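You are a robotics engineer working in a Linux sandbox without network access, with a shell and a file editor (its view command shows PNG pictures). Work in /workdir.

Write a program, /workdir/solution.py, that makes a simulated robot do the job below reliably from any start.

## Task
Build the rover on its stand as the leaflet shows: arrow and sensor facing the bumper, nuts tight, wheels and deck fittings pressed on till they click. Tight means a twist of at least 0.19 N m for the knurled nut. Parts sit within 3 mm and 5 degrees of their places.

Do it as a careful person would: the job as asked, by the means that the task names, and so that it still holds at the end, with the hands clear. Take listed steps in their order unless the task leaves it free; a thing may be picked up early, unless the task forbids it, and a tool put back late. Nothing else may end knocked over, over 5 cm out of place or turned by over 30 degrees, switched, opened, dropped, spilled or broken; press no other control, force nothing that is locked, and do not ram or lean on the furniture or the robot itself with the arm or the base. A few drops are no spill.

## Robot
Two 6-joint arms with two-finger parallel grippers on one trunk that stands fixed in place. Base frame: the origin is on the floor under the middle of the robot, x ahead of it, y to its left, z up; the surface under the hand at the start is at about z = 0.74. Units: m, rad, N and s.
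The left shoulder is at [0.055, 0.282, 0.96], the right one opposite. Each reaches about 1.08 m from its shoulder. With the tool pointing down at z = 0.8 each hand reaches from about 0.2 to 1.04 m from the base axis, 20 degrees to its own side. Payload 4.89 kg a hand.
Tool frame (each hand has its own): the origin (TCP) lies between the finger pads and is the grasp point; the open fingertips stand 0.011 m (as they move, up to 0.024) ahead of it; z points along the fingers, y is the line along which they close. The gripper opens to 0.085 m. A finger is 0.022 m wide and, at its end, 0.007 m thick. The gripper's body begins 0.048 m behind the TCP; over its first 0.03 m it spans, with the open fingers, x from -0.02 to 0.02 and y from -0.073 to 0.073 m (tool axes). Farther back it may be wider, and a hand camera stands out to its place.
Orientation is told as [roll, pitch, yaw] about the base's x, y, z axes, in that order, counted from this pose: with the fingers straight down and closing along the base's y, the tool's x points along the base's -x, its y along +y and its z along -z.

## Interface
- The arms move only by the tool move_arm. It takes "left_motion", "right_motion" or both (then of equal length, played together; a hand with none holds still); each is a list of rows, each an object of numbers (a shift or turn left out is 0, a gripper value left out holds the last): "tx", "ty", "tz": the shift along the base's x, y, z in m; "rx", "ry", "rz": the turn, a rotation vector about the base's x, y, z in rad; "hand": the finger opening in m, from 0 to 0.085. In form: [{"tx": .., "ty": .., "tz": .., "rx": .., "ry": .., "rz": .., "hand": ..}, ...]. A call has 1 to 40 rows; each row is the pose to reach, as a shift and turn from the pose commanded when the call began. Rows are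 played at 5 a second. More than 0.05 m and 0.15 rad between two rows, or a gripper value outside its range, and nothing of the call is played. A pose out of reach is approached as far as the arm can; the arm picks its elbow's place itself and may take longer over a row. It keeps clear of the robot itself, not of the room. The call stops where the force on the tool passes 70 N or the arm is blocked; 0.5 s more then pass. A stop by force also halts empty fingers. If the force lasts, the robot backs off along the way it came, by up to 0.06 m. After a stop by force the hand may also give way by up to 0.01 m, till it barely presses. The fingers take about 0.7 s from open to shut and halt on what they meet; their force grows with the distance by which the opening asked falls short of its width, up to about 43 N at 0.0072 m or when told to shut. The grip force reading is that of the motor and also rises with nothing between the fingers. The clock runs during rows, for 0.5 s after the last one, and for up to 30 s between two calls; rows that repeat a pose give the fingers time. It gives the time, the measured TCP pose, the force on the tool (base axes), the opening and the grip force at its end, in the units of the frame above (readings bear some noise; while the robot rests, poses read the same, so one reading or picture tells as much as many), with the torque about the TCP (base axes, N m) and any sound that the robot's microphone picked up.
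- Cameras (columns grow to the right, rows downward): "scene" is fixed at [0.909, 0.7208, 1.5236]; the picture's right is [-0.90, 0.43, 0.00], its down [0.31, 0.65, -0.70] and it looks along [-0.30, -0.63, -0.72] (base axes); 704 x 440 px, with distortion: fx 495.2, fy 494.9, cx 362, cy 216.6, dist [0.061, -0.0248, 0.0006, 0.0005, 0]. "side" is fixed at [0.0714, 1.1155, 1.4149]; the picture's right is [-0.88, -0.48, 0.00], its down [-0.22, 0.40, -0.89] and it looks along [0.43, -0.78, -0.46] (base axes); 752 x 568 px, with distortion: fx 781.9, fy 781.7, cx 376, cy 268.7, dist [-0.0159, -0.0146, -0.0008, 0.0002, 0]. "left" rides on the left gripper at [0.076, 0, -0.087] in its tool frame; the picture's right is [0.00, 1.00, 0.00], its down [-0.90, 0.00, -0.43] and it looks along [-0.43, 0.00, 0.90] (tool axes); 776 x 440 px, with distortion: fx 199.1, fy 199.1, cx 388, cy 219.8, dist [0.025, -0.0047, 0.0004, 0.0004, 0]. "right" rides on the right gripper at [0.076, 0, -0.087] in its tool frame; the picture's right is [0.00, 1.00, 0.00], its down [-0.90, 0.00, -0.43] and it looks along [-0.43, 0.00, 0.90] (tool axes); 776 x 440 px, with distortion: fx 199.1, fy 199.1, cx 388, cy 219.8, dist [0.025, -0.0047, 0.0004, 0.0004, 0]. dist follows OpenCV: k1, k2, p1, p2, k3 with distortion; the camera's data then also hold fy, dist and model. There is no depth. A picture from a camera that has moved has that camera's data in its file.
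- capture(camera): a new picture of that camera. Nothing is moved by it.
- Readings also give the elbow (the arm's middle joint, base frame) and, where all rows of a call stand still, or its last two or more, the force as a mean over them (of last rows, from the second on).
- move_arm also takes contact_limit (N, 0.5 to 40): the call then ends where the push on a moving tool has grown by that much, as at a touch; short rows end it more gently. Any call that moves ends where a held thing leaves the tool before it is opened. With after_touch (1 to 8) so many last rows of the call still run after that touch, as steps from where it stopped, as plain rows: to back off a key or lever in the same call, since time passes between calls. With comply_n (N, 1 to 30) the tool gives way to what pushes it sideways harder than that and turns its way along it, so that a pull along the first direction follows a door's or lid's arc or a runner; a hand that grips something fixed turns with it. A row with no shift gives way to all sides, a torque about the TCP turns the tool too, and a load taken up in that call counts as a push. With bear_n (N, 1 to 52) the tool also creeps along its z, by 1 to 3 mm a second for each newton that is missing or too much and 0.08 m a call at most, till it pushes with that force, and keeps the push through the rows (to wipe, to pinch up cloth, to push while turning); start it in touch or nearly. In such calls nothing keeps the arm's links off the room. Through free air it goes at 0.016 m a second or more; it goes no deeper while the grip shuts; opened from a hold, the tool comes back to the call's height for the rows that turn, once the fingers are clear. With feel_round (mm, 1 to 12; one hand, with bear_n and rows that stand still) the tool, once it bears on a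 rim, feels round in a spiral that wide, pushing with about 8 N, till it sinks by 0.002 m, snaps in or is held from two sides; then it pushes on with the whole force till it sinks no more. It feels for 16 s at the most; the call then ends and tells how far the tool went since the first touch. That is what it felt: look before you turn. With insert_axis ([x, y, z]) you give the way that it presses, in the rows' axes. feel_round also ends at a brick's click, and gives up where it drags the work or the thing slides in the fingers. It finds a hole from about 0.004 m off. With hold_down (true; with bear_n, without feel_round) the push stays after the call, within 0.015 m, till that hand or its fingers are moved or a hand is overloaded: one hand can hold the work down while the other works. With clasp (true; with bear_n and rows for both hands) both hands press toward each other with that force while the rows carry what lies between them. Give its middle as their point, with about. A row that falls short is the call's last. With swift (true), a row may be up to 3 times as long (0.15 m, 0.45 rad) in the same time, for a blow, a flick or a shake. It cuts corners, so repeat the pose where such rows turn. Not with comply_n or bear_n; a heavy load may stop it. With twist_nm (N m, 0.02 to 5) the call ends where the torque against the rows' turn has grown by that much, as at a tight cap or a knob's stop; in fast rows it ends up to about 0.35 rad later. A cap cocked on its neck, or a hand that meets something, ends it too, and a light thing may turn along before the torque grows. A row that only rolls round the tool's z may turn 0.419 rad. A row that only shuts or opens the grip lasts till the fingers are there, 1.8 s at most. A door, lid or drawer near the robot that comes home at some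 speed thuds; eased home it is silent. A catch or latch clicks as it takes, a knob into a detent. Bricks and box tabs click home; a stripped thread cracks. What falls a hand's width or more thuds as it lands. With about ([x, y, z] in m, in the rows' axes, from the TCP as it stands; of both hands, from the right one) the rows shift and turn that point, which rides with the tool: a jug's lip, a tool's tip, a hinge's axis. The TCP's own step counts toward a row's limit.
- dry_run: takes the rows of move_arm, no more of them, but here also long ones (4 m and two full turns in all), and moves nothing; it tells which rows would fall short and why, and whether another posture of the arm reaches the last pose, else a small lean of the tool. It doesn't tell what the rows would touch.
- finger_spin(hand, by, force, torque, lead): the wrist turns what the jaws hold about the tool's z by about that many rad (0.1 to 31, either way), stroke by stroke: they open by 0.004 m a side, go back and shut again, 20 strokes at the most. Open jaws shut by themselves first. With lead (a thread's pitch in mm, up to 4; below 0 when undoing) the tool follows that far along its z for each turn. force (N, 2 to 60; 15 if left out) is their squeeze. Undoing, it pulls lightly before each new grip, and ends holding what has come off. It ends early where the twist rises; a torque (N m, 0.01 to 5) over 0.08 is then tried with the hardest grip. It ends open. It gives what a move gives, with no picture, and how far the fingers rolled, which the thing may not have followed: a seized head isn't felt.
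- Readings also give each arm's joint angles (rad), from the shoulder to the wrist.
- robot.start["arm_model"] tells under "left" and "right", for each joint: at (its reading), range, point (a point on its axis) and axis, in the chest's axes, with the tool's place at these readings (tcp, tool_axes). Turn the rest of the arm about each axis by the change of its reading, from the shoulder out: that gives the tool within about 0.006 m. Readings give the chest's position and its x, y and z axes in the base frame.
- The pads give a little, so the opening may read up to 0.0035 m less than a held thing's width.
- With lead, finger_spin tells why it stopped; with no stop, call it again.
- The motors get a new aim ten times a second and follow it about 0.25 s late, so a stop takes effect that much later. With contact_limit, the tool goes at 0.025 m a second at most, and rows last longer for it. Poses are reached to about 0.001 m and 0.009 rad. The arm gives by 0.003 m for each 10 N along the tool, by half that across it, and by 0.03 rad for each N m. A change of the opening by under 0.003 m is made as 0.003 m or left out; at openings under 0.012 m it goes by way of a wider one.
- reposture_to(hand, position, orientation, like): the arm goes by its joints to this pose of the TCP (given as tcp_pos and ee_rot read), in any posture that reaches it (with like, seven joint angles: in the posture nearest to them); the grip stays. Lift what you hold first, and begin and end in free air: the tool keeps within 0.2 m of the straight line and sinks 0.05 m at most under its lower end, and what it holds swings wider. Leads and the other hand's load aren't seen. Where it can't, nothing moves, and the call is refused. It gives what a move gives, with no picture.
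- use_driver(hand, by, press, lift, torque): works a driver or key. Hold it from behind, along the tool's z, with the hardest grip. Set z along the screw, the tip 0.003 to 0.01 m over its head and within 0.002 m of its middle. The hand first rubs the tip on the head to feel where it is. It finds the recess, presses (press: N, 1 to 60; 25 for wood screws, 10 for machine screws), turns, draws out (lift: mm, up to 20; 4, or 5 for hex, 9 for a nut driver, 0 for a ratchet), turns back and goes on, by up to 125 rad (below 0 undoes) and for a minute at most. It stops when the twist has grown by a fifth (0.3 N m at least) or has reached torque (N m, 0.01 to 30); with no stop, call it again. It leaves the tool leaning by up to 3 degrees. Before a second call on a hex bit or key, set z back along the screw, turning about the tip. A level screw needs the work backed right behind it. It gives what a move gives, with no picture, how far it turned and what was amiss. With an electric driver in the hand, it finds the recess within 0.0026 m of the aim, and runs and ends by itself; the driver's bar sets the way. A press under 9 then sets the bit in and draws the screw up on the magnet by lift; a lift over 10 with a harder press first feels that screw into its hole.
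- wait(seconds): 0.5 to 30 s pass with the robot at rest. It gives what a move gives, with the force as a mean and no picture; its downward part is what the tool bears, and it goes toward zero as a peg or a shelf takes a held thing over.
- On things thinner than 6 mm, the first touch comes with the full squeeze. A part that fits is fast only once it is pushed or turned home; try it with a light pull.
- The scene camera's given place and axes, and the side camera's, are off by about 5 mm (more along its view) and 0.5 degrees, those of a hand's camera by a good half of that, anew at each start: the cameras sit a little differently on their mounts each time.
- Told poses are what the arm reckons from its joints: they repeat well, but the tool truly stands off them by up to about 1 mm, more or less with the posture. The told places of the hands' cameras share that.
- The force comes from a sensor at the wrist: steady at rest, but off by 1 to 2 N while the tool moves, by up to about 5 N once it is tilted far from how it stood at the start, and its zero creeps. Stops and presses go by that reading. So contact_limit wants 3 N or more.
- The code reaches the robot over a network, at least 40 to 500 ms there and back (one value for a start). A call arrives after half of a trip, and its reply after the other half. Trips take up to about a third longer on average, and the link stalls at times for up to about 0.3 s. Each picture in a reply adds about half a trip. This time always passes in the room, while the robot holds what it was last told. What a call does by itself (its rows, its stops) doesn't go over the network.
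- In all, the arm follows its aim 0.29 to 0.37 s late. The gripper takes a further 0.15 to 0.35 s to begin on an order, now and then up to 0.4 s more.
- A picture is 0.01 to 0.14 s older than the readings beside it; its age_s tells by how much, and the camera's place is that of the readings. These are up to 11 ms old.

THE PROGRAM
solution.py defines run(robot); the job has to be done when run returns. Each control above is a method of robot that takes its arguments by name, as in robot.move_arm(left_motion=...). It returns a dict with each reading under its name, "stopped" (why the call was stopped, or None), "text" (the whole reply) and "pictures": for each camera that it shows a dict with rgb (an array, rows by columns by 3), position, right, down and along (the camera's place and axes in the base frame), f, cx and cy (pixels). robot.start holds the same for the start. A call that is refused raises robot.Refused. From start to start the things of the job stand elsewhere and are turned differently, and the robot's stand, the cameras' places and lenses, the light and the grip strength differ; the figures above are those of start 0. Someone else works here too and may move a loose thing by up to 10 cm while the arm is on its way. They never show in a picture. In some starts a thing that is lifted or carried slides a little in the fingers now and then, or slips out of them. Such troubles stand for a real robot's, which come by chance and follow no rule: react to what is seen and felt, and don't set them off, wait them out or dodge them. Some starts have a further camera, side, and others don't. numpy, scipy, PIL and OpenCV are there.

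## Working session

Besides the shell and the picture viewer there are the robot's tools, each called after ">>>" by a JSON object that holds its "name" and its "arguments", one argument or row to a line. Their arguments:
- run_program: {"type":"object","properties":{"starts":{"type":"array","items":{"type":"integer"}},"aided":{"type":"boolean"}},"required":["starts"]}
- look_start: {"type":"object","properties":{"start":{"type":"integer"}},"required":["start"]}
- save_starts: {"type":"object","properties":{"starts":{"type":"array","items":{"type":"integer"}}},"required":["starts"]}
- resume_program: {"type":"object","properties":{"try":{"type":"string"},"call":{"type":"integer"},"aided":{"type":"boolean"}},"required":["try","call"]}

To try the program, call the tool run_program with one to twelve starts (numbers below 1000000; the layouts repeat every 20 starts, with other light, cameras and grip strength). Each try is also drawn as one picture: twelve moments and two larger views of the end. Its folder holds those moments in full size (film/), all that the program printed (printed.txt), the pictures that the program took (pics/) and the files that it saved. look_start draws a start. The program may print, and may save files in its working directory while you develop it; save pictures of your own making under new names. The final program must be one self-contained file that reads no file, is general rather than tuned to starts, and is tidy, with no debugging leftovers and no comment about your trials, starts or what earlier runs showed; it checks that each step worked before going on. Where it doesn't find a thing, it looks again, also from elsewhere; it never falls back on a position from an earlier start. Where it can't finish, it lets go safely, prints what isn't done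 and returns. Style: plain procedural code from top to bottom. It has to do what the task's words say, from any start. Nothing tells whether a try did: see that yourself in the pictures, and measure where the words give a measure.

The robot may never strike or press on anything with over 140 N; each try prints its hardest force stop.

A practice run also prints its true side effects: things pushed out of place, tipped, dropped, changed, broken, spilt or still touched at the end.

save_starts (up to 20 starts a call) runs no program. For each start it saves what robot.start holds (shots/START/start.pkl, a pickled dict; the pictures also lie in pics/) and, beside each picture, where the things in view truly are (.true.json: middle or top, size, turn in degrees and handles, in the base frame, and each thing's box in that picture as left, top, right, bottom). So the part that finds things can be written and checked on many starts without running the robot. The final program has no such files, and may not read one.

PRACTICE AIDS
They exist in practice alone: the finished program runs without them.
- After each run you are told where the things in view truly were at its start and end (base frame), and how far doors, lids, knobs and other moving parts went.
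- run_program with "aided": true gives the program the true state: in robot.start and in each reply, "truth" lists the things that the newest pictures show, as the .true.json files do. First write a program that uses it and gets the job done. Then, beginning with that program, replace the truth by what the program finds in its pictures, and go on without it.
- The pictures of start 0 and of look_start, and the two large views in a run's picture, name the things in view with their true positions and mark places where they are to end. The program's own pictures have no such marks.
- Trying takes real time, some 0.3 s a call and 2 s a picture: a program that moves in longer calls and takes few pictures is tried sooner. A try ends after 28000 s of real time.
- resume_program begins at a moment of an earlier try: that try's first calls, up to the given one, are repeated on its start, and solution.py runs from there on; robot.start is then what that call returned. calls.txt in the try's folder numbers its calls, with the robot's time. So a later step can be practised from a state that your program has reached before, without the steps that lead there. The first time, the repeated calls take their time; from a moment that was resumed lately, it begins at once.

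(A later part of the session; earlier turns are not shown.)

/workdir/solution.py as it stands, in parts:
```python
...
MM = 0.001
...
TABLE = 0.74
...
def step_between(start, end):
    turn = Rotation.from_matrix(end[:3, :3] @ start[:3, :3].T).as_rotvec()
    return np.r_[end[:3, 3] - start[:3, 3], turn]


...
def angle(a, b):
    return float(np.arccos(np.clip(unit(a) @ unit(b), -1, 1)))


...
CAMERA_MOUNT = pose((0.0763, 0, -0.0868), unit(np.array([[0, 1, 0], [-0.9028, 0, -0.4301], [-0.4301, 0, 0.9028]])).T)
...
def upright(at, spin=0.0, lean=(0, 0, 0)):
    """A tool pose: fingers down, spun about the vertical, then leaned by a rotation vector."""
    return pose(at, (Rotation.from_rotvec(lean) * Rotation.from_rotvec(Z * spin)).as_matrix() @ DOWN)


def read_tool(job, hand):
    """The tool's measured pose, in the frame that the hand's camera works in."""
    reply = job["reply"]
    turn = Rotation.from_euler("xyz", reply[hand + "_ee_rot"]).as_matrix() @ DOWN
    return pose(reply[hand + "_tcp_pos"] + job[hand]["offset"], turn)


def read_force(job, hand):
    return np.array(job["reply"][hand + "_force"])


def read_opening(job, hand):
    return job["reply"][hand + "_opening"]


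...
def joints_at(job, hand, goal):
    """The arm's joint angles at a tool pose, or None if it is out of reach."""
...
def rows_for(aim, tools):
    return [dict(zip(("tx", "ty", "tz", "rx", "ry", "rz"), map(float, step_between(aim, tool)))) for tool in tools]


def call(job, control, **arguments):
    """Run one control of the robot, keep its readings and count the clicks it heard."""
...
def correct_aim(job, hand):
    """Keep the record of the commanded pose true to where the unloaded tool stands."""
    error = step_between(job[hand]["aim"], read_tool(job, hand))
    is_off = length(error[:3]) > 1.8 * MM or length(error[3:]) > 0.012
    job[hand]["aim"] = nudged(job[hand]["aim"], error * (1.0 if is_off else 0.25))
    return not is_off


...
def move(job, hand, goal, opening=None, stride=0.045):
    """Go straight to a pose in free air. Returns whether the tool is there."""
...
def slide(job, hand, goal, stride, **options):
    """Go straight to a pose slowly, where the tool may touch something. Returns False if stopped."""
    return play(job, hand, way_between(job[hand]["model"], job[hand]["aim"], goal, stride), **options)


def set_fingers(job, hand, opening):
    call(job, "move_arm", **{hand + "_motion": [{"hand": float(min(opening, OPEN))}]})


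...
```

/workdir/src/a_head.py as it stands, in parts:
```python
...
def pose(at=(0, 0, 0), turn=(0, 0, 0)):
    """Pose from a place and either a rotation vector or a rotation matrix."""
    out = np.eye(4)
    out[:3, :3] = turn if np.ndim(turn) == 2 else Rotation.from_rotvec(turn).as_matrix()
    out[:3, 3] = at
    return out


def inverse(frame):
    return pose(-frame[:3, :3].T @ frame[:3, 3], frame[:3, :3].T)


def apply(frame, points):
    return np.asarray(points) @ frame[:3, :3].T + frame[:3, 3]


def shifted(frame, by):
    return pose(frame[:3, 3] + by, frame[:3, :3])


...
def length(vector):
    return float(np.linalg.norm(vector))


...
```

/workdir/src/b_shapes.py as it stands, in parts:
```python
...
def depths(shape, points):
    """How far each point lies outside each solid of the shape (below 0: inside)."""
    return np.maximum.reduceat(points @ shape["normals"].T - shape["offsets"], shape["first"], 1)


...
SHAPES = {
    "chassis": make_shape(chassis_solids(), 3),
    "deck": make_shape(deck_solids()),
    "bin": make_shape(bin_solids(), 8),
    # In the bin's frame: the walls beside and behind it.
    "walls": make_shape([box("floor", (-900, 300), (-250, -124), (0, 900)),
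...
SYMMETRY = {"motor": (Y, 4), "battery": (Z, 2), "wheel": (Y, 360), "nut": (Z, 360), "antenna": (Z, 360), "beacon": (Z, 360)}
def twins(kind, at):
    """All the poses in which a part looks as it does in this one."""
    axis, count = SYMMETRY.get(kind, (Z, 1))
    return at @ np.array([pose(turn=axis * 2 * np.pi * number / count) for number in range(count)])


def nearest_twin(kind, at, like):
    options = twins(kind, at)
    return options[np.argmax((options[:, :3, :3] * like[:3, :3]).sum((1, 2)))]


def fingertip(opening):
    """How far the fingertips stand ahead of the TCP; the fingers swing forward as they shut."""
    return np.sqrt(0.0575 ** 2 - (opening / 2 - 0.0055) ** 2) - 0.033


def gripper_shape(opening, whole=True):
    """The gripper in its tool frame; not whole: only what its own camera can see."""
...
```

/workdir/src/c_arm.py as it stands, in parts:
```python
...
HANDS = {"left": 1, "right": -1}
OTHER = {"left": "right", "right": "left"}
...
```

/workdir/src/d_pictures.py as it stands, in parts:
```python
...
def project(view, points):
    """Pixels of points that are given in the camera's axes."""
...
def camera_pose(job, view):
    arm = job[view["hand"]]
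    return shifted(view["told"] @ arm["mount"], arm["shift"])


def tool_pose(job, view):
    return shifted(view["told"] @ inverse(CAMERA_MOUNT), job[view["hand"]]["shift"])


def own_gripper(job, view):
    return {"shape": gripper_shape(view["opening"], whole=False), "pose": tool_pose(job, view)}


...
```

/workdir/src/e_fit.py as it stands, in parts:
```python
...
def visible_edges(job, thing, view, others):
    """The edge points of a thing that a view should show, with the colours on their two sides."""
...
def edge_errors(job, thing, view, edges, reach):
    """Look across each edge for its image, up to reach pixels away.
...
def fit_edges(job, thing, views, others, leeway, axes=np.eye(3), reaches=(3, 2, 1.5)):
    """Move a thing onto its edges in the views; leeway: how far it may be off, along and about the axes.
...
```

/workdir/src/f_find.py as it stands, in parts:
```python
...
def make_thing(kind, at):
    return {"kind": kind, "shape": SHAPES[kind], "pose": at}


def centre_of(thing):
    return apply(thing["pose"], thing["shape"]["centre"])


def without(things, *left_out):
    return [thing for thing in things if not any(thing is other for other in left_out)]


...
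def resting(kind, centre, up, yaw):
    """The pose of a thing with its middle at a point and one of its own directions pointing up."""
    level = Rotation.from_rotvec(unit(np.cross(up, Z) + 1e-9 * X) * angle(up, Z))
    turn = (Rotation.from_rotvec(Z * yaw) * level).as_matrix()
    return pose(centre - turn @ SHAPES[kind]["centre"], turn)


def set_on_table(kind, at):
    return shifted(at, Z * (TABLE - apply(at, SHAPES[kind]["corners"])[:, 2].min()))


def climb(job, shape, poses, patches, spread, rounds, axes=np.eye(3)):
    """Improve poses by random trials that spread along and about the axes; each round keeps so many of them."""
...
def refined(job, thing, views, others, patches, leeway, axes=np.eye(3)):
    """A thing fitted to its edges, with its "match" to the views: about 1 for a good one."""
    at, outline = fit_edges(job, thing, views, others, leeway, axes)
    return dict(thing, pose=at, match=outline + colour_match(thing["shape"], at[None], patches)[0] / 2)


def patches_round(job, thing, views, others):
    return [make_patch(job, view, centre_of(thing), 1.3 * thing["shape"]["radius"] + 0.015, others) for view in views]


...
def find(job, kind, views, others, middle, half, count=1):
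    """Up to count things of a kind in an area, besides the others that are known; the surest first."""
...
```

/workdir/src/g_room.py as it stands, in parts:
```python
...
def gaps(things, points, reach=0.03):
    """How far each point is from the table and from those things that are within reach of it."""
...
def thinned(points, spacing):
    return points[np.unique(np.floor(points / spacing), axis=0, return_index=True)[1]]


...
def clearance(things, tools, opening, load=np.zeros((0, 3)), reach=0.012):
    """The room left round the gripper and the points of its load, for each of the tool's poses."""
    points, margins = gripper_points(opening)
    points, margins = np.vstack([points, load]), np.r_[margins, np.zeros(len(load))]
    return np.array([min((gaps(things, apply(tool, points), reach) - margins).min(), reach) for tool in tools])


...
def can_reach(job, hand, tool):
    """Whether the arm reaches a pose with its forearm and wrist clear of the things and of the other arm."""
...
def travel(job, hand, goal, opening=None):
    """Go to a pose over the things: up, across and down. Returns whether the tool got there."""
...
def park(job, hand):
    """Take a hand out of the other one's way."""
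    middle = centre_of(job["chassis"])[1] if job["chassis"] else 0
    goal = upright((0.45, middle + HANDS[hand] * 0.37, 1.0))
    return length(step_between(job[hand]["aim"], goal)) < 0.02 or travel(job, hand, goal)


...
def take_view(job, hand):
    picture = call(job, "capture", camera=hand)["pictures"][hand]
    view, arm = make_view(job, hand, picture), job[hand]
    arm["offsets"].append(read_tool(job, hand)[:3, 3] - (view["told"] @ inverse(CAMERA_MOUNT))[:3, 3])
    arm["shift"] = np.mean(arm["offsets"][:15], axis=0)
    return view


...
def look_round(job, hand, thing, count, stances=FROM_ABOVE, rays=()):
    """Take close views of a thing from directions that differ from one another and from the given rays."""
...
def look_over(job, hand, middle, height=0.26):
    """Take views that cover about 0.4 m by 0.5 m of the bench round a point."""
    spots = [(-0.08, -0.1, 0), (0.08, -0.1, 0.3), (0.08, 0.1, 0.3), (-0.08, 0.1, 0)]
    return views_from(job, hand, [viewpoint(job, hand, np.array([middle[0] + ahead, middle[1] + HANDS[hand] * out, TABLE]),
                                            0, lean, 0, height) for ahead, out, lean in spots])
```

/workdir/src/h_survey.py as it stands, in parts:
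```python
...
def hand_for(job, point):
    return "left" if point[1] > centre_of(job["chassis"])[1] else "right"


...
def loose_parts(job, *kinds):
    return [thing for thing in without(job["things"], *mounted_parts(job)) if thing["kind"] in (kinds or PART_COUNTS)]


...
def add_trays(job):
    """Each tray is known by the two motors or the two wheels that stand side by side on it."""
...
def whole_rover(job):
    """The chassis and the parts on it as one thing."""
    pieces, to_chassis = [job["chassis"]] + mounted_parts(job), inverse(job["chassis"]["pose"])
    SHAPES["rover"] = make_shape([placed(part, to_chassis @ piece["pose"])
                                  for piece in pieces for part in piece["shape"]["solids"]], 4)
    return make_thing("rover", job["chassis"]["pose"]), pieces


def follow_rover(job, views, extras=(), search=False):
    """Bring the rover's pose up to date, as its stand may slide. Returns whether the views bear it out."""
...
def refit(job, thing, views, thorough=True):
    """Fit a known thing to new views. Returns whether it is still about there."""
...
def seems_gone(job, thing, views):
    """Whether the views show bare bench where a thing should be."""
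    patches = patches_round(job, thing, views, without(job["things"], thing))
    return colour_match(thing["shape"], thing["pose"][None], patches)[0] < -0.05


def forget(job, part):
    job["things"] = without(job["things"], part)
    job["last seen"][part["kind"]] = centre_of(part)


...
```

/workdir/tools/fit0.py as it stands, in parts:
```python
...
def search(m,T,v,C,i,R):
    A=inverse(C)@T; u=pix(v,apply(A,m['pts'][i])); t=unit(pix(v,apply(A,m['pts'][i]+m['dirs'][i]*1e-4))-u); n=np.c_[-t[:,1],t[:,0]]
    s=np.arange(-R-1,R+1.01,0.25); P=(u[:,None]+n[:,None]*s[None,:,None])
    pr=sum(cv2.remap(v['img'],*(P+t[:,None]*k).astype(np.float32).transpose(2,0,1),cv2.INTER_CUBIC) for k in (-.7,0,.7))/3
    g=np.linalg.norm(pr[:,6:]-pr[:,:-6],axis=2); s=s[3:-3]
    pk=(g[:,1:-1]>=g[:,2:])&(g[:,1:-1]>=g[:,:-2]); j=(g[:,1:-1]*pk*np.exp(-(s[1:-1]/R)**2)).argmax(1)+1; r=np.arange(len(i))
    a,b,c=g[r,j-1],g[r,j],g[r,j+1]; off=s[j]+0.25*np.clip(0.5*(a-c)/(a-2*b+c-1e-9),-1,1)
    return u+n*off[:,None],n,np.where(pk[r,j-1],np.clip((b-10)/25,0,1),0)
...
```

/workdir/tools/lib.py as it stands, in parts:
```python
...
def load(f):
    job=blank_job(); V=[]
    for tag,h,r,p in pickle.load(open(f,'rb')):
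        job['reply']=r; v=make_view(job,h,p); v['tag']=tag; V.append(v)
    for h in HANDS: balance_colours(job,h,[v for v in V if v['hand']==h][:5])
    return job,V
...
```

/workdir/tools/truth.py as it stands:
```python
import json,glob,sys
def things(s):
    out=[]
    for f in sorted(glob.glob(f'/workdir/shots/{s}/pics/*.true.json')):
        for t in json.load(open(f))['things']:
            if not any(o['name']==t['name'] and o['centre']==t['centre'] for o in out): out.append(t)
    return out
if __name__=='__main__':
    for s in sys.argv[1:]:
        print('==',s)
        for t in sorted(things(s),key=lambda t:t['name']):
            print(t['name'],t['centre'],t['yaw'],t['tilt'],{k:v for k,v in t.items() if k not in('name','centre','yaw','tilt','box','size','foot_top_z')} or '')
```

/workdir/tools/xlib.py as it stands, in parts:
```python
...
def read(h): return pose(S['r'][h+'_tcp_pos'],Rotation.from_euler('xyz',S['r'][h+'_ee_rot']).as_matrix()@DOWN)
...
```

```bash
cd /workdir; python3 - <<'E'
s=open('src/h_survey.py').read(); i=s.index('def forget')
s=s[:i]+'''def search(job, kind, middle):
    """Look for one more part of a kind round a point of the bench, and add it to the known things."""
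    hand = hand_for(job, middle)
    park(job, OTHER[hand])
    for part in find(job, kind, look_over(job, hand, middle), job["things"], middle, (0.2, 0.25), 2):
        if refit(job, part, look_round(job, hand, part, 3)):
            job["things"].append(part)
            return


def examine(job, part):
    """Look closely at a loose part and its neighbours. Returns the views, or none if it is no longer there."""
    hand = hand_for(job, centre_of(part))
    park(job, OTHER[hand])
    views = look_round(job, hand, part, 3)
    for other in without(loose_parts(job), part):
        if length(centre_of(other) - centre_of(part)) < 0.14 and not refit(job, other, views, thorough=False):
            if seems_gone(job, other, views) and not refit(job, other, views):
                job["things"] = without(job["things"], other)
                job["things"] += find(job, other["kind"], views, job["things"], centre_of(other), (0.13, 0.13))
    if refit(job, part, views):
        return views
    job["things"] = without(job["things"], part)
    search(job, part["kind"], centre_of(part))
    return []


def locate(job, kind, seat):
    """The loose part of a kind that lies nearest to a seat; if none is known, the bench is searched for one."""
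    for (ahead, out), side in product(((0.06, 0.3), (0, 0.01), (-0.2, 0.25), (0.1, 0.38)), (-1, 1)):
        if not loose_parts(job, kind):
            search(job, kind, centre_of(job["chassis"]) + (ahead, side * out, 0))
    return min(loose_parts(job, kind), key=lambda part: length(centre_of(part) - seat[:3, 3]), default=None)


'''
open('src/h_survey.py','w').write(s)
E
cat > src/i_grasp.py <<'E'
# ---------------------------------------------------------------- choosing a grasp

# Where a part may be pinched: the middle of the place, its half sizes (mm) and the axis along which the fingers close.
PINCHES = {
    "motor": [((0, -10.6, 0), (12.65, 10, 12), 0)],
    "battery": [((0, 0, 0), (11, 34.5, 11), 1), ((0, 0, 0), (15.4, 11, 11), 0)],
    "deck": [((0, 0, -4), (11, 28.1, 4), 1)],
    "nut": [((0, 0, 2.8), (12.4, 0, 4.7), 0)],
    "wheel": [((0, 0, 0), (27.85, 8, 0), 0)],
    "board": [((0, 0, 5.8), (18.1, 11, 5.8), 0), ((0, 0, 5.8), (11, 24.5, 5.8), 1)],
    "sensor": [((1.4, 0, 53.6), (7, 22.5, 11), 1), ((0, 0, 28), (7.75, 7.75, 11), 1), ((0, 0, 28), (7.75, 7.75, 11), 0)],
    "antenna": [((0, 0, 16), (6.3, 0, 8), 0)],
    "beacon": [((0, 0, 14), (9.05, 0, 8.5), 0)],
}
GRASPS = {}
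MOST_LEAN = 1.1
SPREAD = 8 * MM
BACK_OFF = pose((0, 0, -0.045))


def grasps_of(kind):
    """The grasps that hold a part well: the tool's poses in the part's frame, the widths and the costs."""
    if kind not in GRASPS:
        points, grasps = thinned(SHAPES[kind]["skin"], 3 * MM), []
        for middle, half, axis in PINCHES[kind]:
            middle, half, closing = np.array(middle) * MM, np.array(half) * MM, np.eye(3)[axis]
            width, options = 2 * half[axis], []
            patch = middle + np.array(list(product(np.linspace(-1, 1, 7), repeat=3))) * half * (1 - closing)
            for turn, bite, aside in product(range(24), (1, 3.5, 6, 9, 12), (-8, -4, 0, 4, 8)):
                approach = Rotation.from_rotvec(closing * turn * np.pi / 12).apply(np.roll(closing, 1))
                tool = pose(middle, np.c_[np.cross(closing, approach), closing, approach])
                tool = tool @ pose((aside * MM, 0, bite * MM - fingertip(width)))
                across, _, ahead = apply(inverse(tool), patch).T
                hold = np.clip(np.minimum(11 * MM - np.abs(across), fingertip(width) - ahead) / (4 * MM), 0, 1).mean()
                swept = np.vstack([apply(inverse(tool), points) + Z * back for back in (-3 * MM, 0.01, 0.025)])
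                if hold > 0.3 and depths(gripper_shape(width + 4 * MM), swept).min() > 0:
                    options.append((tool, hold - 0.015 * abs(aside)))
            best = max(hold for _, hold in options)
            grasps += [(tool @ pose(turn=Z * spin), width, 1 - hold / best) for tool, hold in options for spin in (0, np.pi)]
        GRASPS[kind] = [np.array(column) for column in zip(*grasps)]
    return GRASPS[kind]


def spaced_twins(kind, at):
    """At most 24 of a part's twin poses, beginning with the one whose x axis lies most level."""
    options = twins(kind, at)
    return np.roll(options, -np.argmin(np.abs(options[:, 2, 0])), 0)[::len(options) // 24 or 1]


def stance_cost(job, hand, things, tool, width):
    """What speaks against holding a part with the tool in this pose: inf if the hand cannot get there."""
    room = 1.0
    for opening, back in ((width + SPREAD, 0), (width, 0), (width + SPREAD, 0.012), (width + SPREAD, 0.03)):
        room = min(room, clearance(things, [tool @ pose((0, 0, -back))], opening)[0])
        if room < 0.8 * MM:
            return np.inf
    if not all(can_reach(job, hand, at) for at in (tool, shifted(tool @ BACK_OFF, Z * 0.03))):
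        return np.inf
    return 0.6 * max(1 - room / (5 * MM), 0) ** 2


def plan_grasp(job, hand, part, goals, most_lean=MOST_LEAN, ignored=()):
    """The best way to take a part so that it can be put into one of the goal poses, or None."""
    tools, widths, costs = grasps_of(part["kind"])
    costs = costs + job["random"].random(len(costs)) * job["setbacks"] * 0.08
    things, ends = without(job["things"], part, *ignored), []
    for poses, limit in ((spaced_twins(part["kind"], part["pose"]), MOST_LEAN), (np.array(goals), most_lean)):
        stances = poses @ tools[:, None]
        lean = np.arccos(np.clip(-stances[..., 2, 2], -1, 1))
        spin = np.arctan2(-stances[..., 1, 0], -stances[..., 0, 0]) + 0.1 * HANDS[hand]
        ends.append({"poses": poses, "stances": stances, "checked": np.zeros(lean.shape, bool),
                     "costs": np.where(lean < limit, 0.5 * lean ** 2 + 0.03 * np.abs(spin), np.inf),
                     "things": [thing for thing in things if gaps([thing], poses[:1, :3, 3] + Z * 0.05, 0.3)[0] < 0.3]})
    while True:
        totals = costs + sum(end["costs"].min(1) for end in ends)
        best = totals.argmin()
        if not np.isfinite(totals[best]):
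            return None
        chosen = [(end, end["costs"][best].argmin()) for end in ends]
        unchecked = [(end, number) for end, number in chosen if not end["checked"][best, number]]
        if not unchecked:
            start, goal = (end["poses"][number] for end, number in chosen)
            return {"grasp": tools[best], "width": widths[best], "start": start, "goal": goal}
        end, number = unchecked[0]
        end["checked"][best, number] = True
        end["costs"][best, number] += stance_cost(job, hand, end["things"], end["stances"][best, number], widths[best])


def plan_mounting(job, hand, part, seat, ignored=()):
    kind = part["kind"]
    return plan_grasp(job, hand, part, spaced_twins(kind, seat), 0.06 if kind in ("nut", "deck") else MOST_LEAN, ignored)


def plan_resting(job, hand, part, seat=None, ignored=()):
    """A way to lay a part on the free bench in front of the rover; if possible so that it can go on to its seat."""
    kind, middle = part["kind"], centre_of(job["chassis"])
    spots = np.array([(middle[0] - 0.18, middle[1] + HANDS[hand] * out, TABLE + 0.1) for out in (0.1, 0.2, 0.3, 0.02)])
    known = [centre_of(thing) for thing in [job["chassis"]] + without(loose_parts(job), part)]
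    spot = max(spots, key=lambda spot: min(0.1, *(length((spot - other)[:2]) for other in known)))
    ups = {"nut": (Z, X), "wheel": (Z,), "sensor": (X, -X), "beacon": (X,), "antenna": (X,)}.get(kind, (Z,))
    for up in ups:
        rests = [set_on_table(kind, resting(kind, spot, up, yaw)) for yaw in np.arange(8) * np.pi / 4]
        goals = [twin for rest in rests for twin in spaced_twins(kind, rest)[::6 if kind in SYMMETRY and up @ SYMMETRY[kind][0] == 0 else 1]]
        plan = plan_grasp(job, hand, part, goals, ignored=ignored)
        if plan:
            return plan
    return None


E
```

```text
(no output)
```

```bash
cd /workdir; python3 - <<'E'
s=open('src/i_grasp.py').read(); i=s.index('def plan_grasp')
s=s[:i]+'''def plan_grasp(job, hand, part, goals, ignored=(), coaxial=False):
    """The best way to take a part so that it can be put into one of the goal poses, or None."""
    tools, widths, costs = grasps_of(part["kind"])
    costs = costs + job["random"].random(len(costs)) * job["setbacks"] * 0.08
    if coaxial:
        costs[(tools[:, 2, 2] > -0.999) | (np.linalg.norm(tools[:, :2, 3], axis=1) > MM)] = np.inf
    things, ends = without(job["things"], part, *ignored), []
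    for poses in (spaced_twins(part["kind"], part["pose"]), np.array(goals)):
        stances = poses @ tools[:, None]
        lean = np.arccos(np.clip(-stances[..., 2, 2], -1, 1))
        spin = np.arctan2(-stances[..., 1, 0], -stances[..., 0, 0]) + 0.1 * HANDS[hand]
        ends.append({"poses": poses, "stances": stances, "checked": np.zeros(lean.shape, bool),
                     "costs": np.where(lean < MOST_LEAN, 0.5 * lean ** 2 + 0.03 * np.abs(spin), np.inf)})
    while True:
        totals = costs + sum(end["costs"].min(1) for end in ends)
        best = totals.argmin()
        if not np.isfinite(totals[best]):
            return None
        chosen = [(end, end["costs"][best].argmin()) for end in ends]
        unchecked = [(end, number) for end, number in chosen if not end["checked"][best, number]]
        if not unchecked:
            start, goal = (end["poses"][number] for end, number in chosen)
            return {"grasp": tools[best], "width": widths[best], "start": start, "goal": goal, "cost": totals[best]}
        end, number = unchecked[0]
        end["checked"][best, number] = True
        end["costs"][best, number] += stance_cost(job, hand, things, end["stances"][best, number], widths[best])


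def plan_mounting(job, hand, part, seat, ignored=()):
    return plan_grasp(job, hand, part, spaced_twins(part["kind"], seat), ignored, coaxial=part["kind"] == "nut")


def rest_poses(job, hand, part, up):
    """Poses in which a part lies on the free strip of bench in front of the rover, with a given side up."""
    kind, middle = part["kind"], centre_of(job["chassis"])
    known = [centre_of(thing) for thing in [job["chassis"]] + without(loose_parts(job), part)]
    spot = max((middle + (-0.18, HANDS[hand] * out, 0) for out in (0.1, 0.2, 0.3, 0.02)),
               key=lambda spot: min(0.11, *(length((spot - other)[:2]) for other in known)))
    return [set_on_table(kind, resting(kind, spot, up, yaw)) for yaw in np.arange(8) * np.pi / 4]


def plan_resting(job, hand, part, seat=None, ignored=()):
    """A way to lay a part down in the open; where a seat is given, if possible so that it can go on from there."""
    for up in REST_SIDES.get(part["kind"], [Z]):
        rests = rest_poses(job, hand, part, up)
        rests = [at for at in rests if seat is None or plan_mounting(job, hand, dict(part, pose=at), seat)] or rests
        plan = plan_grasp(job, hand, part, np.vstack([spaced_twins(part["kind"], at) for at in rests]), ignored)
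        if plan:
            return plan
    return None


'''
s=s.replace('''GRASPS = {}
''','''REST_SIDES = {"nut": [Z, X], "sensor": [X, -X], "beacon": [X], "antenna": [X]}
GRASPS = {}
''')
open('src/i_grasp.py','w').write(s)
E
cat > src/j_handle.py <<'E'
# ---------------------------------------------------------------- handling parts

GIVE = 0.3 * MM  # of the arm, for each newton
HOVER = 0.03


def grips(job, hand, width):
    return abs(read_opening(job, hand) - width) < 3.5 * MM


def let_go(job, hand, width):
    """Open the fingers a little and draw the hand back along them."""
    arm = job[hand]
    set_fingers(job, hand, width + SPREAD)
    if arm["held"]:
        job["things"].append(arm["held"])
        arm["held"]["pose"], arm["held"] = read_tool(job, hand) @ arm["grip"], None
    slide(job, hand, arm["aim"] @ BACK_OFF, 0.008)
    correct_aim(job, hand)


def still_holds(job, hand):
    """Whether the part is still between the fingers. One that has slipped out is looked for."""
    arm = job[hand]
    if arm["held"] and not grips(job, hand, arm["width"]):
        kind, arm["held"] = arm["held"]["kind"], None
        print(f"The {kind} has slipped out of the {hand} hand.")
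        let_go(job, hand, max(arm["width"], read_opening(job, hand)))
        search(job, kind, arm["aim"][:3, 3])
    return arm["held"] is not None


def approach(job, hand, goal, way, distance):
    """Feel along a way to a goal pose of the tool. Returns how far short of it the tool stays."""
    if slide(job, hand, shifted(goal, -way * distance), 4 * MM, contact_limit=8):
        slide(job, hand, goal, 1.2 * MM, contact_limit=5)
    return (goal[:3, 3] - read_tool(job, hand)[:3, 3]) @ way


def pick(job, hand, part, plan, views):
    """Take a part as planned and lift it. Returns whether it is in the hand."""
    arm, width, part["pose"] = job[hand], plan["width"], plan["start"]
    if not travel(job, hand, part["pose"] @ plan["grasp"] @ BACK_OFF, width + SPREAD):
        return False
    view = take_view(job, hand)
    if seems_gone(job, part, [view]):
        return False
    refit(job, part, views + [view], thorough=False)
    goal = part["pose"] @ plan["grasp"]
    move(job, hand, goal @ BACK_OFF)
    if approach(job, hand, goal, goal[:3, 2], 6 * MM) < 2.5 * MM:
        set_fingers(job, hand, 0)
        if grips(job, hand, width) and slide(job, hand, shifted(arm["aim"], Z * 0.012), 2.5 * MM, contact_limit=9):
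            job["things"] = without(job["things"], part)
            arm.update(held=part, grip=inverse(plan["grasp"]), width=width)
            move(job, hand, shifted(arm["aim"], Z * 0.025))
            return still_holds(job, hand)
        if read_opening(job, hand) < 2 * MM:
            job["things"] = without(job["things"], part)
            let_go(job, hand, width)
            search(job, part["kind"], centre_of(part))
            return False
    let_go(job, hand, max(width, read_opening(job, hand)))
    return False


def lay_down(job, hand, goal):
    """Set the held part down in a pose on the bench and let go of it."""
    arm = job[hand]
    tool = goal @ inverse(arm["grip"])
    if travel(job, hand, shifted(tool, Z * HOVER)):
        approach(job, hand, shifted(tool, -Z * 6 * MM), -Z, 0.016)
    if still_holds(job, hand):
        let_go(job, hand, arm["width"])


def put_aside(job, hand):
    """Lay the held part on the free strip of bench, as well as the grasp allows."""
    arm = job[hand]
    kind, options = arm["held"]["kind"], []
    for up in REST_SIDES.get(kind, [Z]) + ANY_SIDE:
        for at in np.vstack([spaced_twins(kind, rest) for rest in rest_poses(job, hand, arm["held"], up)]):
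            tool = at @ inverse(arm["grip"])
            if angle(tool[:3, 2], -Z) < MOST_LEAN:
                options.append((at, tool))
        options.sort(key=lambda option: length(step_between(arm["aim"], option[1])))
        goal = next((at for at, tool in options if stance_cost(job, hand, job["things"], tool, arm["width"]) < 1), None)
        if goal is not None:
            return lay_down(job, hand, goal)
    spot = centre_of(dict(arm["held"], pose=rest_poses(job, hand, arm["held"], Z)[0]))
    return lay_down(job, hand, shifted(upright(spot) @ arm["grip"], Z * 0.01))


def make_way(job, hand, part, seat, views):
    """Where no grasp leads to the seat: lay the part down afresh, or first take away a neighbour."""
    plan = plan_resting(job, hand, part, seat)
    if plan is None:
        near = sorted(without(loose_parts(job), part), key=lambda other: length(centre_of(other) - centre_of(part)))[:4]
        for ignored in [[other] for other in near] + [near]:
            if ignored and plan_resting(job, hand, part, ignored=ignored):
                part, hand = ignored[0], hand_for(job, centre_of(ignored[0]))
                views = examine(job, part)
                plan = views and plan_resting(job, hand, part)
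                break
    if plan and pick(job, hand, part, plan, views):
        lay_down(job, hand, plan["goal"])


def line_up(job, hand):
    """With a part held over the rover, measure both anew, the other hand's camera giving a second direction."""
    arm, helper = job[hand], OTHER[hand]
    held, tool = arm["held"], arm["aim"]
    held["pose"] = tool @ arm["grip"]
    views = look_round(job, helper, held, 1, FROM_THE_SIDE, [centre_of(held) - apply(tool, CAMERA_MOUNT[:3, 3])])
    views = [take_view(job, hand)] + views
    park(job, helper)
    tool, grippers = tool_pose(job, views[0]), [own_gripper(job, view) for view in views]
    held["pose"] = tool @ arm["grip"]
    if not follow_rover(job, views[:1], grippers + [held]):
        follow_rover(job, look_over(job, helper, centre_of(job["chassis"])), search=True)
        park(job, helper)
        return False
    rover, pieces = whole_rover(job)
    for view in views[1:]:
        others = without(job["things"], *pieces) + grippers + [held]
        at, _ = fit_edges(job, rover, [view], others, [1.5 * MM] * 3 + [0.0005] * 3)
        view["told"] = shifted(view["told"], rover["pose"][:3, 3] - at[:3, 3])
    others, axes = job["things"] + grippers, tool[:3, :3]
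    patches = patches_round(job, held, views, others)
    slid = climb(job, held["shape"], held["pose"][None], patches, np.array([3 * MM, 0, 4 * MM, 0, 0.15, 0]), (1,) * 8, axes)
    fits = [refined(job, dict(held, pose=at), views, others, patches, (2 * MM, 0.4 * MM, 2 * MM, 0.01, 0.06, 0.01), axes)
            for at in (held["pose"], slid[0])]
    fit = fits[1] if fits[1]["match"] > fits[0]["match"] + 0.05 else fits[0]
    arm["grip"] = inverse(tool) @ fit["pose"]
    return fit["match"] > 0.3


def push(job, ways, shifts):
    """Shift one hand or both in a single step. Returns the forces on them."""
    motions = {}
    for hand in ways:
        goal = shifted(job[hand]["aim"], shifts[hand])
        motions[hand + "_motion"], job[hand]["aim"] = rows_for(job[hand]["aim"], [goal, goal]), goal
    call(job, "move_arm", **motions)
    return {hand: read_force(job, hand) - job[hand]["idle force"] for hand in ways}


def press_home(job, ways):
    """Press the part in each of these hands along its way until it clicks. Returns whether all are fast.

    Sideways forces are eased off on the way. Where a click was not heard, a light pull tells.
    """
    clicks, forces = job["clicks"] + len(ways), push(job, ways, {hand: np.zeros(3) for hand in ways})
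    for _ in range(25):
        loads = {hand: -forces[hand] @ way for hand, way in ways.items()}
        if job["clicks"] >= clicks or max(loads.values()) > 42 or not all(grips(job, hand, job[hand]["width"]) for hand in ways):
            break
        mean = np.mean(list(loads.values()))
        forces = push(job, ways, {hand: way * 1.3 * MM + (forces[hand] + way * mean) * GIVE / 3 for hand, way in ways.items()})
    for _ in range(2):
        forces = push(job, ways, {hand: forces[hand] * GIVE * 0.7 for hand in ways})
    if job["clicks"] >= clicks:
        return True
    forces = push(job, ways, {hand: -way * 2.5 * MM for hand, way in ways.items()})
    push(job, ways, {hand: way * 2.5 * MM for hand, way in ways.items()})
    return all(forces[hand] @ way > 3.5 for hand, way in ways.items())


def tighten(job, hand):
    """Spin the held nut down its stud. Returns whether the twist rose to the torque that makes it tight."""
    arm, is_tight = job[hand], False
    for _ in range(7):
        reason = call(job, "finger_spin", hand=hand, by=31, force=15, torque=0.26, lead=1.0)["stopped"]
        if reason:
            is_tight = "torque" in reason
            break
    arm["aim"] = read_tool(job, hand)
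    return is_tight


E
cat > src/z_run.py <<'E'
# ---------------------------------------------------------------- the leaflet's steps

# How far short of its seat a part may stay once it has found its way in (mm).
ENTERED = {"motor": 2.5, "battery": 2.5, "deck": 2.5, "nut": 8, "wheel": 6.5, "board": 4, "sensor": 4, "beacon": 4, "antenna": 4}
FITTINGS = {"board": (2, 0), "sensor": (-40, 0), "beacon": (44, -15), "antenna": (44, 17)}


def leaflet_steps():
    """Each step's part, its seat in the chassis's frame, and the step whose part carries it."""
    def step(name, kind, at, side=1, carrier=None):
        return {"name": name, "kind": kind, "seat": pose(np.array(at) * MM, Z * np.pi * (side < 0)), "carrier": carrier,
                "part": None}

    ends = {"front": -1, "rear": 1}
    corners = [(f"{end} {hand}", ends[end] * 53.5, HANDS[hand]) for end in ends for hand in HANDS]
    motors = [step(name + " motor", "motor", (x, side * 52.4, 13.3), side) for name, x, side in corners]
    deck = step("deck", "deck", (0, 0, 35))
    return [*motors, step("battery", "battery", (0, 0, 12.4)), deck,
            *(step(end + " nut", "nut", (ends[end] * 78, 0, 42.5)) for end in ends),
            *(step(name + " wheel", "wheel", (x, side * 68.7, 13.3), side, motor) for (name, x, side), motor in zip(corners, motors)),
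            *(step(kind, kind, (x, y, 35), carrier=deck) for kind, (x, y) in FITTINGS.items())]


def seat_of(job, step):
    carrier = step["carrier"]
    return (carrier["part"]["pose"] @ inverse(carrier["seat"]) if carrier else job["chassis"]["pose"]) @ step["seat"]


def is_seated(job, step, part, slack=0.0):
    seat = seat_of(job, step)
    error = step_between(seat, nearest_twin(step["kind"], part["pose"], seat))
    return length(error[:3]) < 2.5 * MM + slack and length(error[3:]) < 0.08


def insert(job, hand, step, goal):
    """Carry the held part to its seat and bring it in; goal is the twin of the seat that the grasp was made for."""
    arm, kind = job[hand], step["kind"]
    way = -seat_of(job, step)[:3, 1 if kind == "wheel" else 2]
    beyond = -3 * MM if kind == "wheel" else 1.5 * MM

    def tool_at_seat():
        return nearest_twin(kind, seat_of(job, step), goal) @ inverse(arm["grip"])

    for _ in range(4):
        if not (travel(job, hand, shifted(tool_at_seat(), -way * HOVER)) and line_up(job, hand)):
            if still_holds(job, hand):
                continue
            return False
        tool = tool_at_seat()
        off_axis = length(arm["grip"][:2, 3]) > 1.5 * MM or arm["grip"][2, 2] > -0.998
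        if clearance(job["things"], [tool], arm["width"])[0] < -0.5 * MM or kind == "nut" and off_axis:
            return False
        move(job, hand, shifted(tool, -way * HOVER))
        arm["idle force"] = read_force(job, hand)
        short = approach(job, hand, shifted(tool, way * beyond), way, 0.022) - beyond
        if not still_holds(job, hand):
            return False
        if ENTERED[kind] * MM < short < 0.02:
            call(job, "move_arm", **{hand + "_motion": [{}, {}]}, bear_n=8, feel_round=3, insert_axis=way.tolist())
            arm["aim"] = read_tool(job, hand)
            short = (tool[:3, 3] - arm["aim"][:3, 3]) @ way
        if short < ENTERED[kind] * MM and (kind not in FITTINGS or press_home(job, {hand: way})):
            return True
        slide(job, hand, shifted(arm["aim"], -way * (HOVER - short)), 3 * MM, contact_limit=8)
        if not still_holds(job, hand):
            return False
    return False


def mount(job, step):
    """One attempt to bring a step's part from wherever it lies to its seat."""
    seat = seat_of(job, step)
    part = locate(job, step["kind"], seat)
    views = part and examine(job, part)
    if not views:
        return
    hand = hand_for(job, centre_of(part))
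    plan = plan_mounting(job, hand, part, seat)
    if plan is None:
        make_way(job, hand, part, seat, views)
    elif pick(job, hand, part, plan, views):
        if insert(job, hand, step, plan["goal"]):
            is_fast = step["kind"] != "nut" or tighten(job, hand)
            let_go(job, hand, plan["width"])
            views = look_round(job, hand, part, 3)
            follow_rover(job, views)
            if refit(job, part, views) and is_fast and is_seated(job, step, part, 5 * MM * (step["kind"] == "wheel")):
                part["pose"], step["part"] = nearest_twin(step["kind"], part["pose"], seat), part
        elif job[hand]["held"]:
            put_aside(job, hand)


def press_wheels(job, steps):
    """Press two opposite wheels home at once, so that the pushes cancel and the stand stays put."""
    ways, width = {}, 2 * PINCHES["wheel"][0][1][0] * MM
    for hand, step in zip(HANDS, steps):
        ways[hand] = -seat_of(job, step)[:3, 1]
        goal = upright(step["part"]["pose"][:3, 3] + Z * (fingertip(width) - 8 * MM), np.arctan2(ways[hand][1], ways[hand][0]))
        if travel(job, hand, goal @ BACK_OFF, width + SPREAD):
            job[hand].update({"width": width, "idle force": read_force(job, hand)})
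            if approach(job, hand, goal, -Z, 6 * MM) < 2.5 * MM:
                set_fingers(job, hand, 0)
    is_home = all(grips(job, hand, width) for hand in HANDS) and press_home(job, ways)
    for hand in HANDS:
        set_fingers(job, hand, width + SPREAD)
    for hand in HANDS:
        let_go(job, hand, width)
        park(job, hand)
    for hand, step in zip(HANDS, steps):
        if is_home:
            step["part"]["pose"] = seat_of(job, step)
        views = look_round(job, hand, step["part"], 2)
        follow_rover(job, views)
        is_home = refit(job, step["part"], views, thorough=False) and is_seated(job, step, step["part"]) and is_home
        park(job, hand)
    return is_home


def build(job):
    """Go through the steps in their order. Returns the names of those that are not done."""
    steps = job["steps"]
    for number, step in enumerate(steps):
        for job["setbacks"] in range(8):
            if not step["part"]:
                mount(job, step)
        is_done = step["part"] is not None
        if is_done and step["name"].endswith("right wheel") and not step.get("pressed"):
            is_done = step["pressed"] = any(press_wheels(job, steps[number - 1:number + 1]) for _ in range(3))
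        if not is_done:
            return [step["name"] for step in steps[number:]]
    return []


def start_job(robot):
    job = {"robot": robot, "reply": robot.start, "random": np.random.default_rng(0), "clicks": 0, "setbacks": 0,
           "things": [], "chassis": None, "steps": leaflet_steps()}
    for hand in HANDS:
        model = {key: np.array(value, float) for key, value in robot.start["arm_model"][hand].items()}
        job[hand] = {"model": dict(model, chest=np.array(robot.start["chest position"])), "aim": read_tool(job, hand),
                     "mount": np.eye(4), "shift": np.zeros(3), "offsets": [], "balance": np.ones(3, np.float32), "held": None}
    return job


def run(robot):
    job = start_job(robot)
    undone = build(job) if survey(job) else ["everything, as the chassis was not found"]
    for hand in HANDS:
        if job[hand]["held"]:
            put_aside(job, hand)
        park(job, hand)
    print("Not done: " + ", ".join(undone) if undone else "The rover is built.")
E
mkdir -p dev; git mv 2>/dev/null; cat > dev/debug.py <<'E'


# ---------------------------------------------------------------- development tracing
import pickle, time, sys, os, traceback
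np.set_printoptions(suppress=True, linewidth=200, precision=1)
D = {"calls": 0, "views": [], "ims": [], "n": 0, "t0": time.time(), "job": None, "depth": 0, "cpu": {}}
def say(*a): print(f"[{D['calls']}|{D['job']['reply'].get('t',0):.0f}]" + " " * D["depth"], *a, flush=True)
def show(T): return f"{T[:3,3]*1000}{Rotation.from_matrix(T[:3,:3]).as_euler('xyz',degrees=True)}"
def mm(d): return f"{d[:3]*1000}{np.degrees(d[3:])}"
def tilt(T): return f"spin {np.degrees(np.arctan2(-T[1,0],-T[0,0])):.0f} lean {np.degrees(angle(T[:3,2],-Z)):.0f}"
def traced(name, before=None, after=None):
    inner = globals()[name]
    def wrapper(*a, **k):
        memo = before(*a, **k) if before else None
        t = time.process_time(); r = inner(*a, **k); D["cpu"][name] = D["cpu"].get(name, 0) + time.process_time() - t
        if after: after(r, memo, *a, **k)
        return r
    globals()[name] = wrapper
def overlay(job, thing, v, others=(), size=240, text=""):
    C = camera_pose(job, v); U = project(v, apply(inverse(C) @ thing['pose'], thing['shape']['corners']))
    c = (U.min(0) + U.max(0)) / 2; s = size / (np.ptp(U, axis=0).max() + 24)
    M = np.array([[s, 0, size/2 - s*c[0]], [0, s, size/2 - s*c[1]]]); im = cv2.warpAffine(v['lens']['rgb'], M, (size, size), flags=cv2.INTER_CUBIC)
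    im = (255 * (im / 255.) ** 0.8).astype(np.uint8); e = visible_edges(job, thing, v, list(others))
    if len(e['chosen']):
        t = edge_errors(job, thing, v, e, 1.5); u = project(v, apply(inverse(C), t['points']))
        for p, f, x in zip((u - c) * s + size / 2, t['found'], t['expected']):
            if np.abs(p).max() < 2000: cv2.circle(im, (int(p[0]*8), int(p[1]*8)), 7, (0,255,0) if f > 0.4 else (255,0,255) if x > 0 else (0,200,255), -1, cv2.LINE_AA, 3)
    im = np.ascontiguousarray(im[::-1, ::-1]); cv2.putText(im, f"{v.get('call')} {text}", (3, 13), 0, 0.42, (255, 255, 0), 1, cv2.LINE_AA); return im
def flush_sheet(name):
    ims, D["ims"] = D["ims"], []
    if ims:
        ims += [np.zeros_like(ims[0])] * (-len(ims) % 6)
        cv2.imwrite(f"sheet_{name}.jpg", np.vstack([np.hstack(ims[i:i+6]) for i in range(0, len(ims), 6)])[:, :, ::-1], [1, 88])
def strip(x, memo):
    if id(x) in memo: return memo[id(x)]
    if isinstance(x, dict):
        out = memo[id(x)] = {}
        out.update({k: strip(v, memo) for k, v in x.items() if k not in ("robot", "shape", "pictures", "image", "rgb", "arm_model")}); return out
    return [strip(v, memo) for v in x] if isinstance(x, list) else x
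def checkpoint(job, name): pickle.dump(strip(job, {}), open(f"state_{D['calls']:04d}_{name}.pkl", "wb"))
def restore(f):
    job = pickle.load(open(f, "rb"))
    for t in job["things"] + [job[h]["held"] for h in HANDS if job[h]["held"]]: t["shape"] = SHAPES[t["kind"]]
    return job
def a_call(r, _, job, control, **k):
    D["calls"] += 1
    extra = [l for l in r["text"].splitlines() if not l.startswith(("t:", "left_", "right_", "chest", "left joints", "right joints"))]
    if control != "capture" and (extra or r["stopped"]):
        h = k.get("hand") or ("left" if "left_motion" in k else "right")
        say(control, h, {a: b for a, b in k.items() if "motion" not in a and a != "hand"}, "|", " ".join(extra)[:330], "F", r[h + "_force"], "w", r[h + "_opening"])
def a_view(v, _, job, hand):
    v["call"] = D["calls"]; D["views"].append(strip(v, {}))
def a_refit(r, before, job, thing, views, thorough=True):
    if thorough or not r or length(step_between(before, thing["pose"])[:3]) > 1.5 * MM:
        say("refit" if thorough else "quick", thing["kind"], r, f"{D['last']:.2f}", show(thing["pose"]), "moved", step_between(before, thing["pose"])[:3] * 1000)
    if thorough: D["ims"] += [overlay(job, thing, v, without(job["things"], thing), text=f"{thing['kind']} {D['last']:.2f}") for v in views[:3]]
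def a_plan(r, t, job, hand, part, *a, **k):
    if part in [x for x in job["things"] if x is part] or not r:
        say("plan", hand, part["kind"], r and f"cost {r['cost']:.2f} w {r['width']*1000:.0f} pick {tilt(r['start'] @ r['grasp'])} room {clearance(without(job['things'],part),[r['start']@r['grasp']],r['width']+SPREAD)*1000} place {tilt(r['goal'] @ r['grasp'])} room {clearance(without(job['things'],part),[r['goal']@r['grasp']],r['width']+SPREAD)*1000} grip {inverse(r['grasp'])[:3,3]*1000}", f"{time.process_time()-t:.1f}s")
def b_line(job, hand): D["fits"] = []; return job[hand]["grip"]
def a_refined(r, _, job, thing, views, others, *a, **k):
    D["last"] = r["match"]; D.setdefault("fits", []).append((r, views, others)); del D["fits"][:-2]
def a_best(r, *a, **k): D["last"] = r["match"]
def a_line(r, grip, job, hand):
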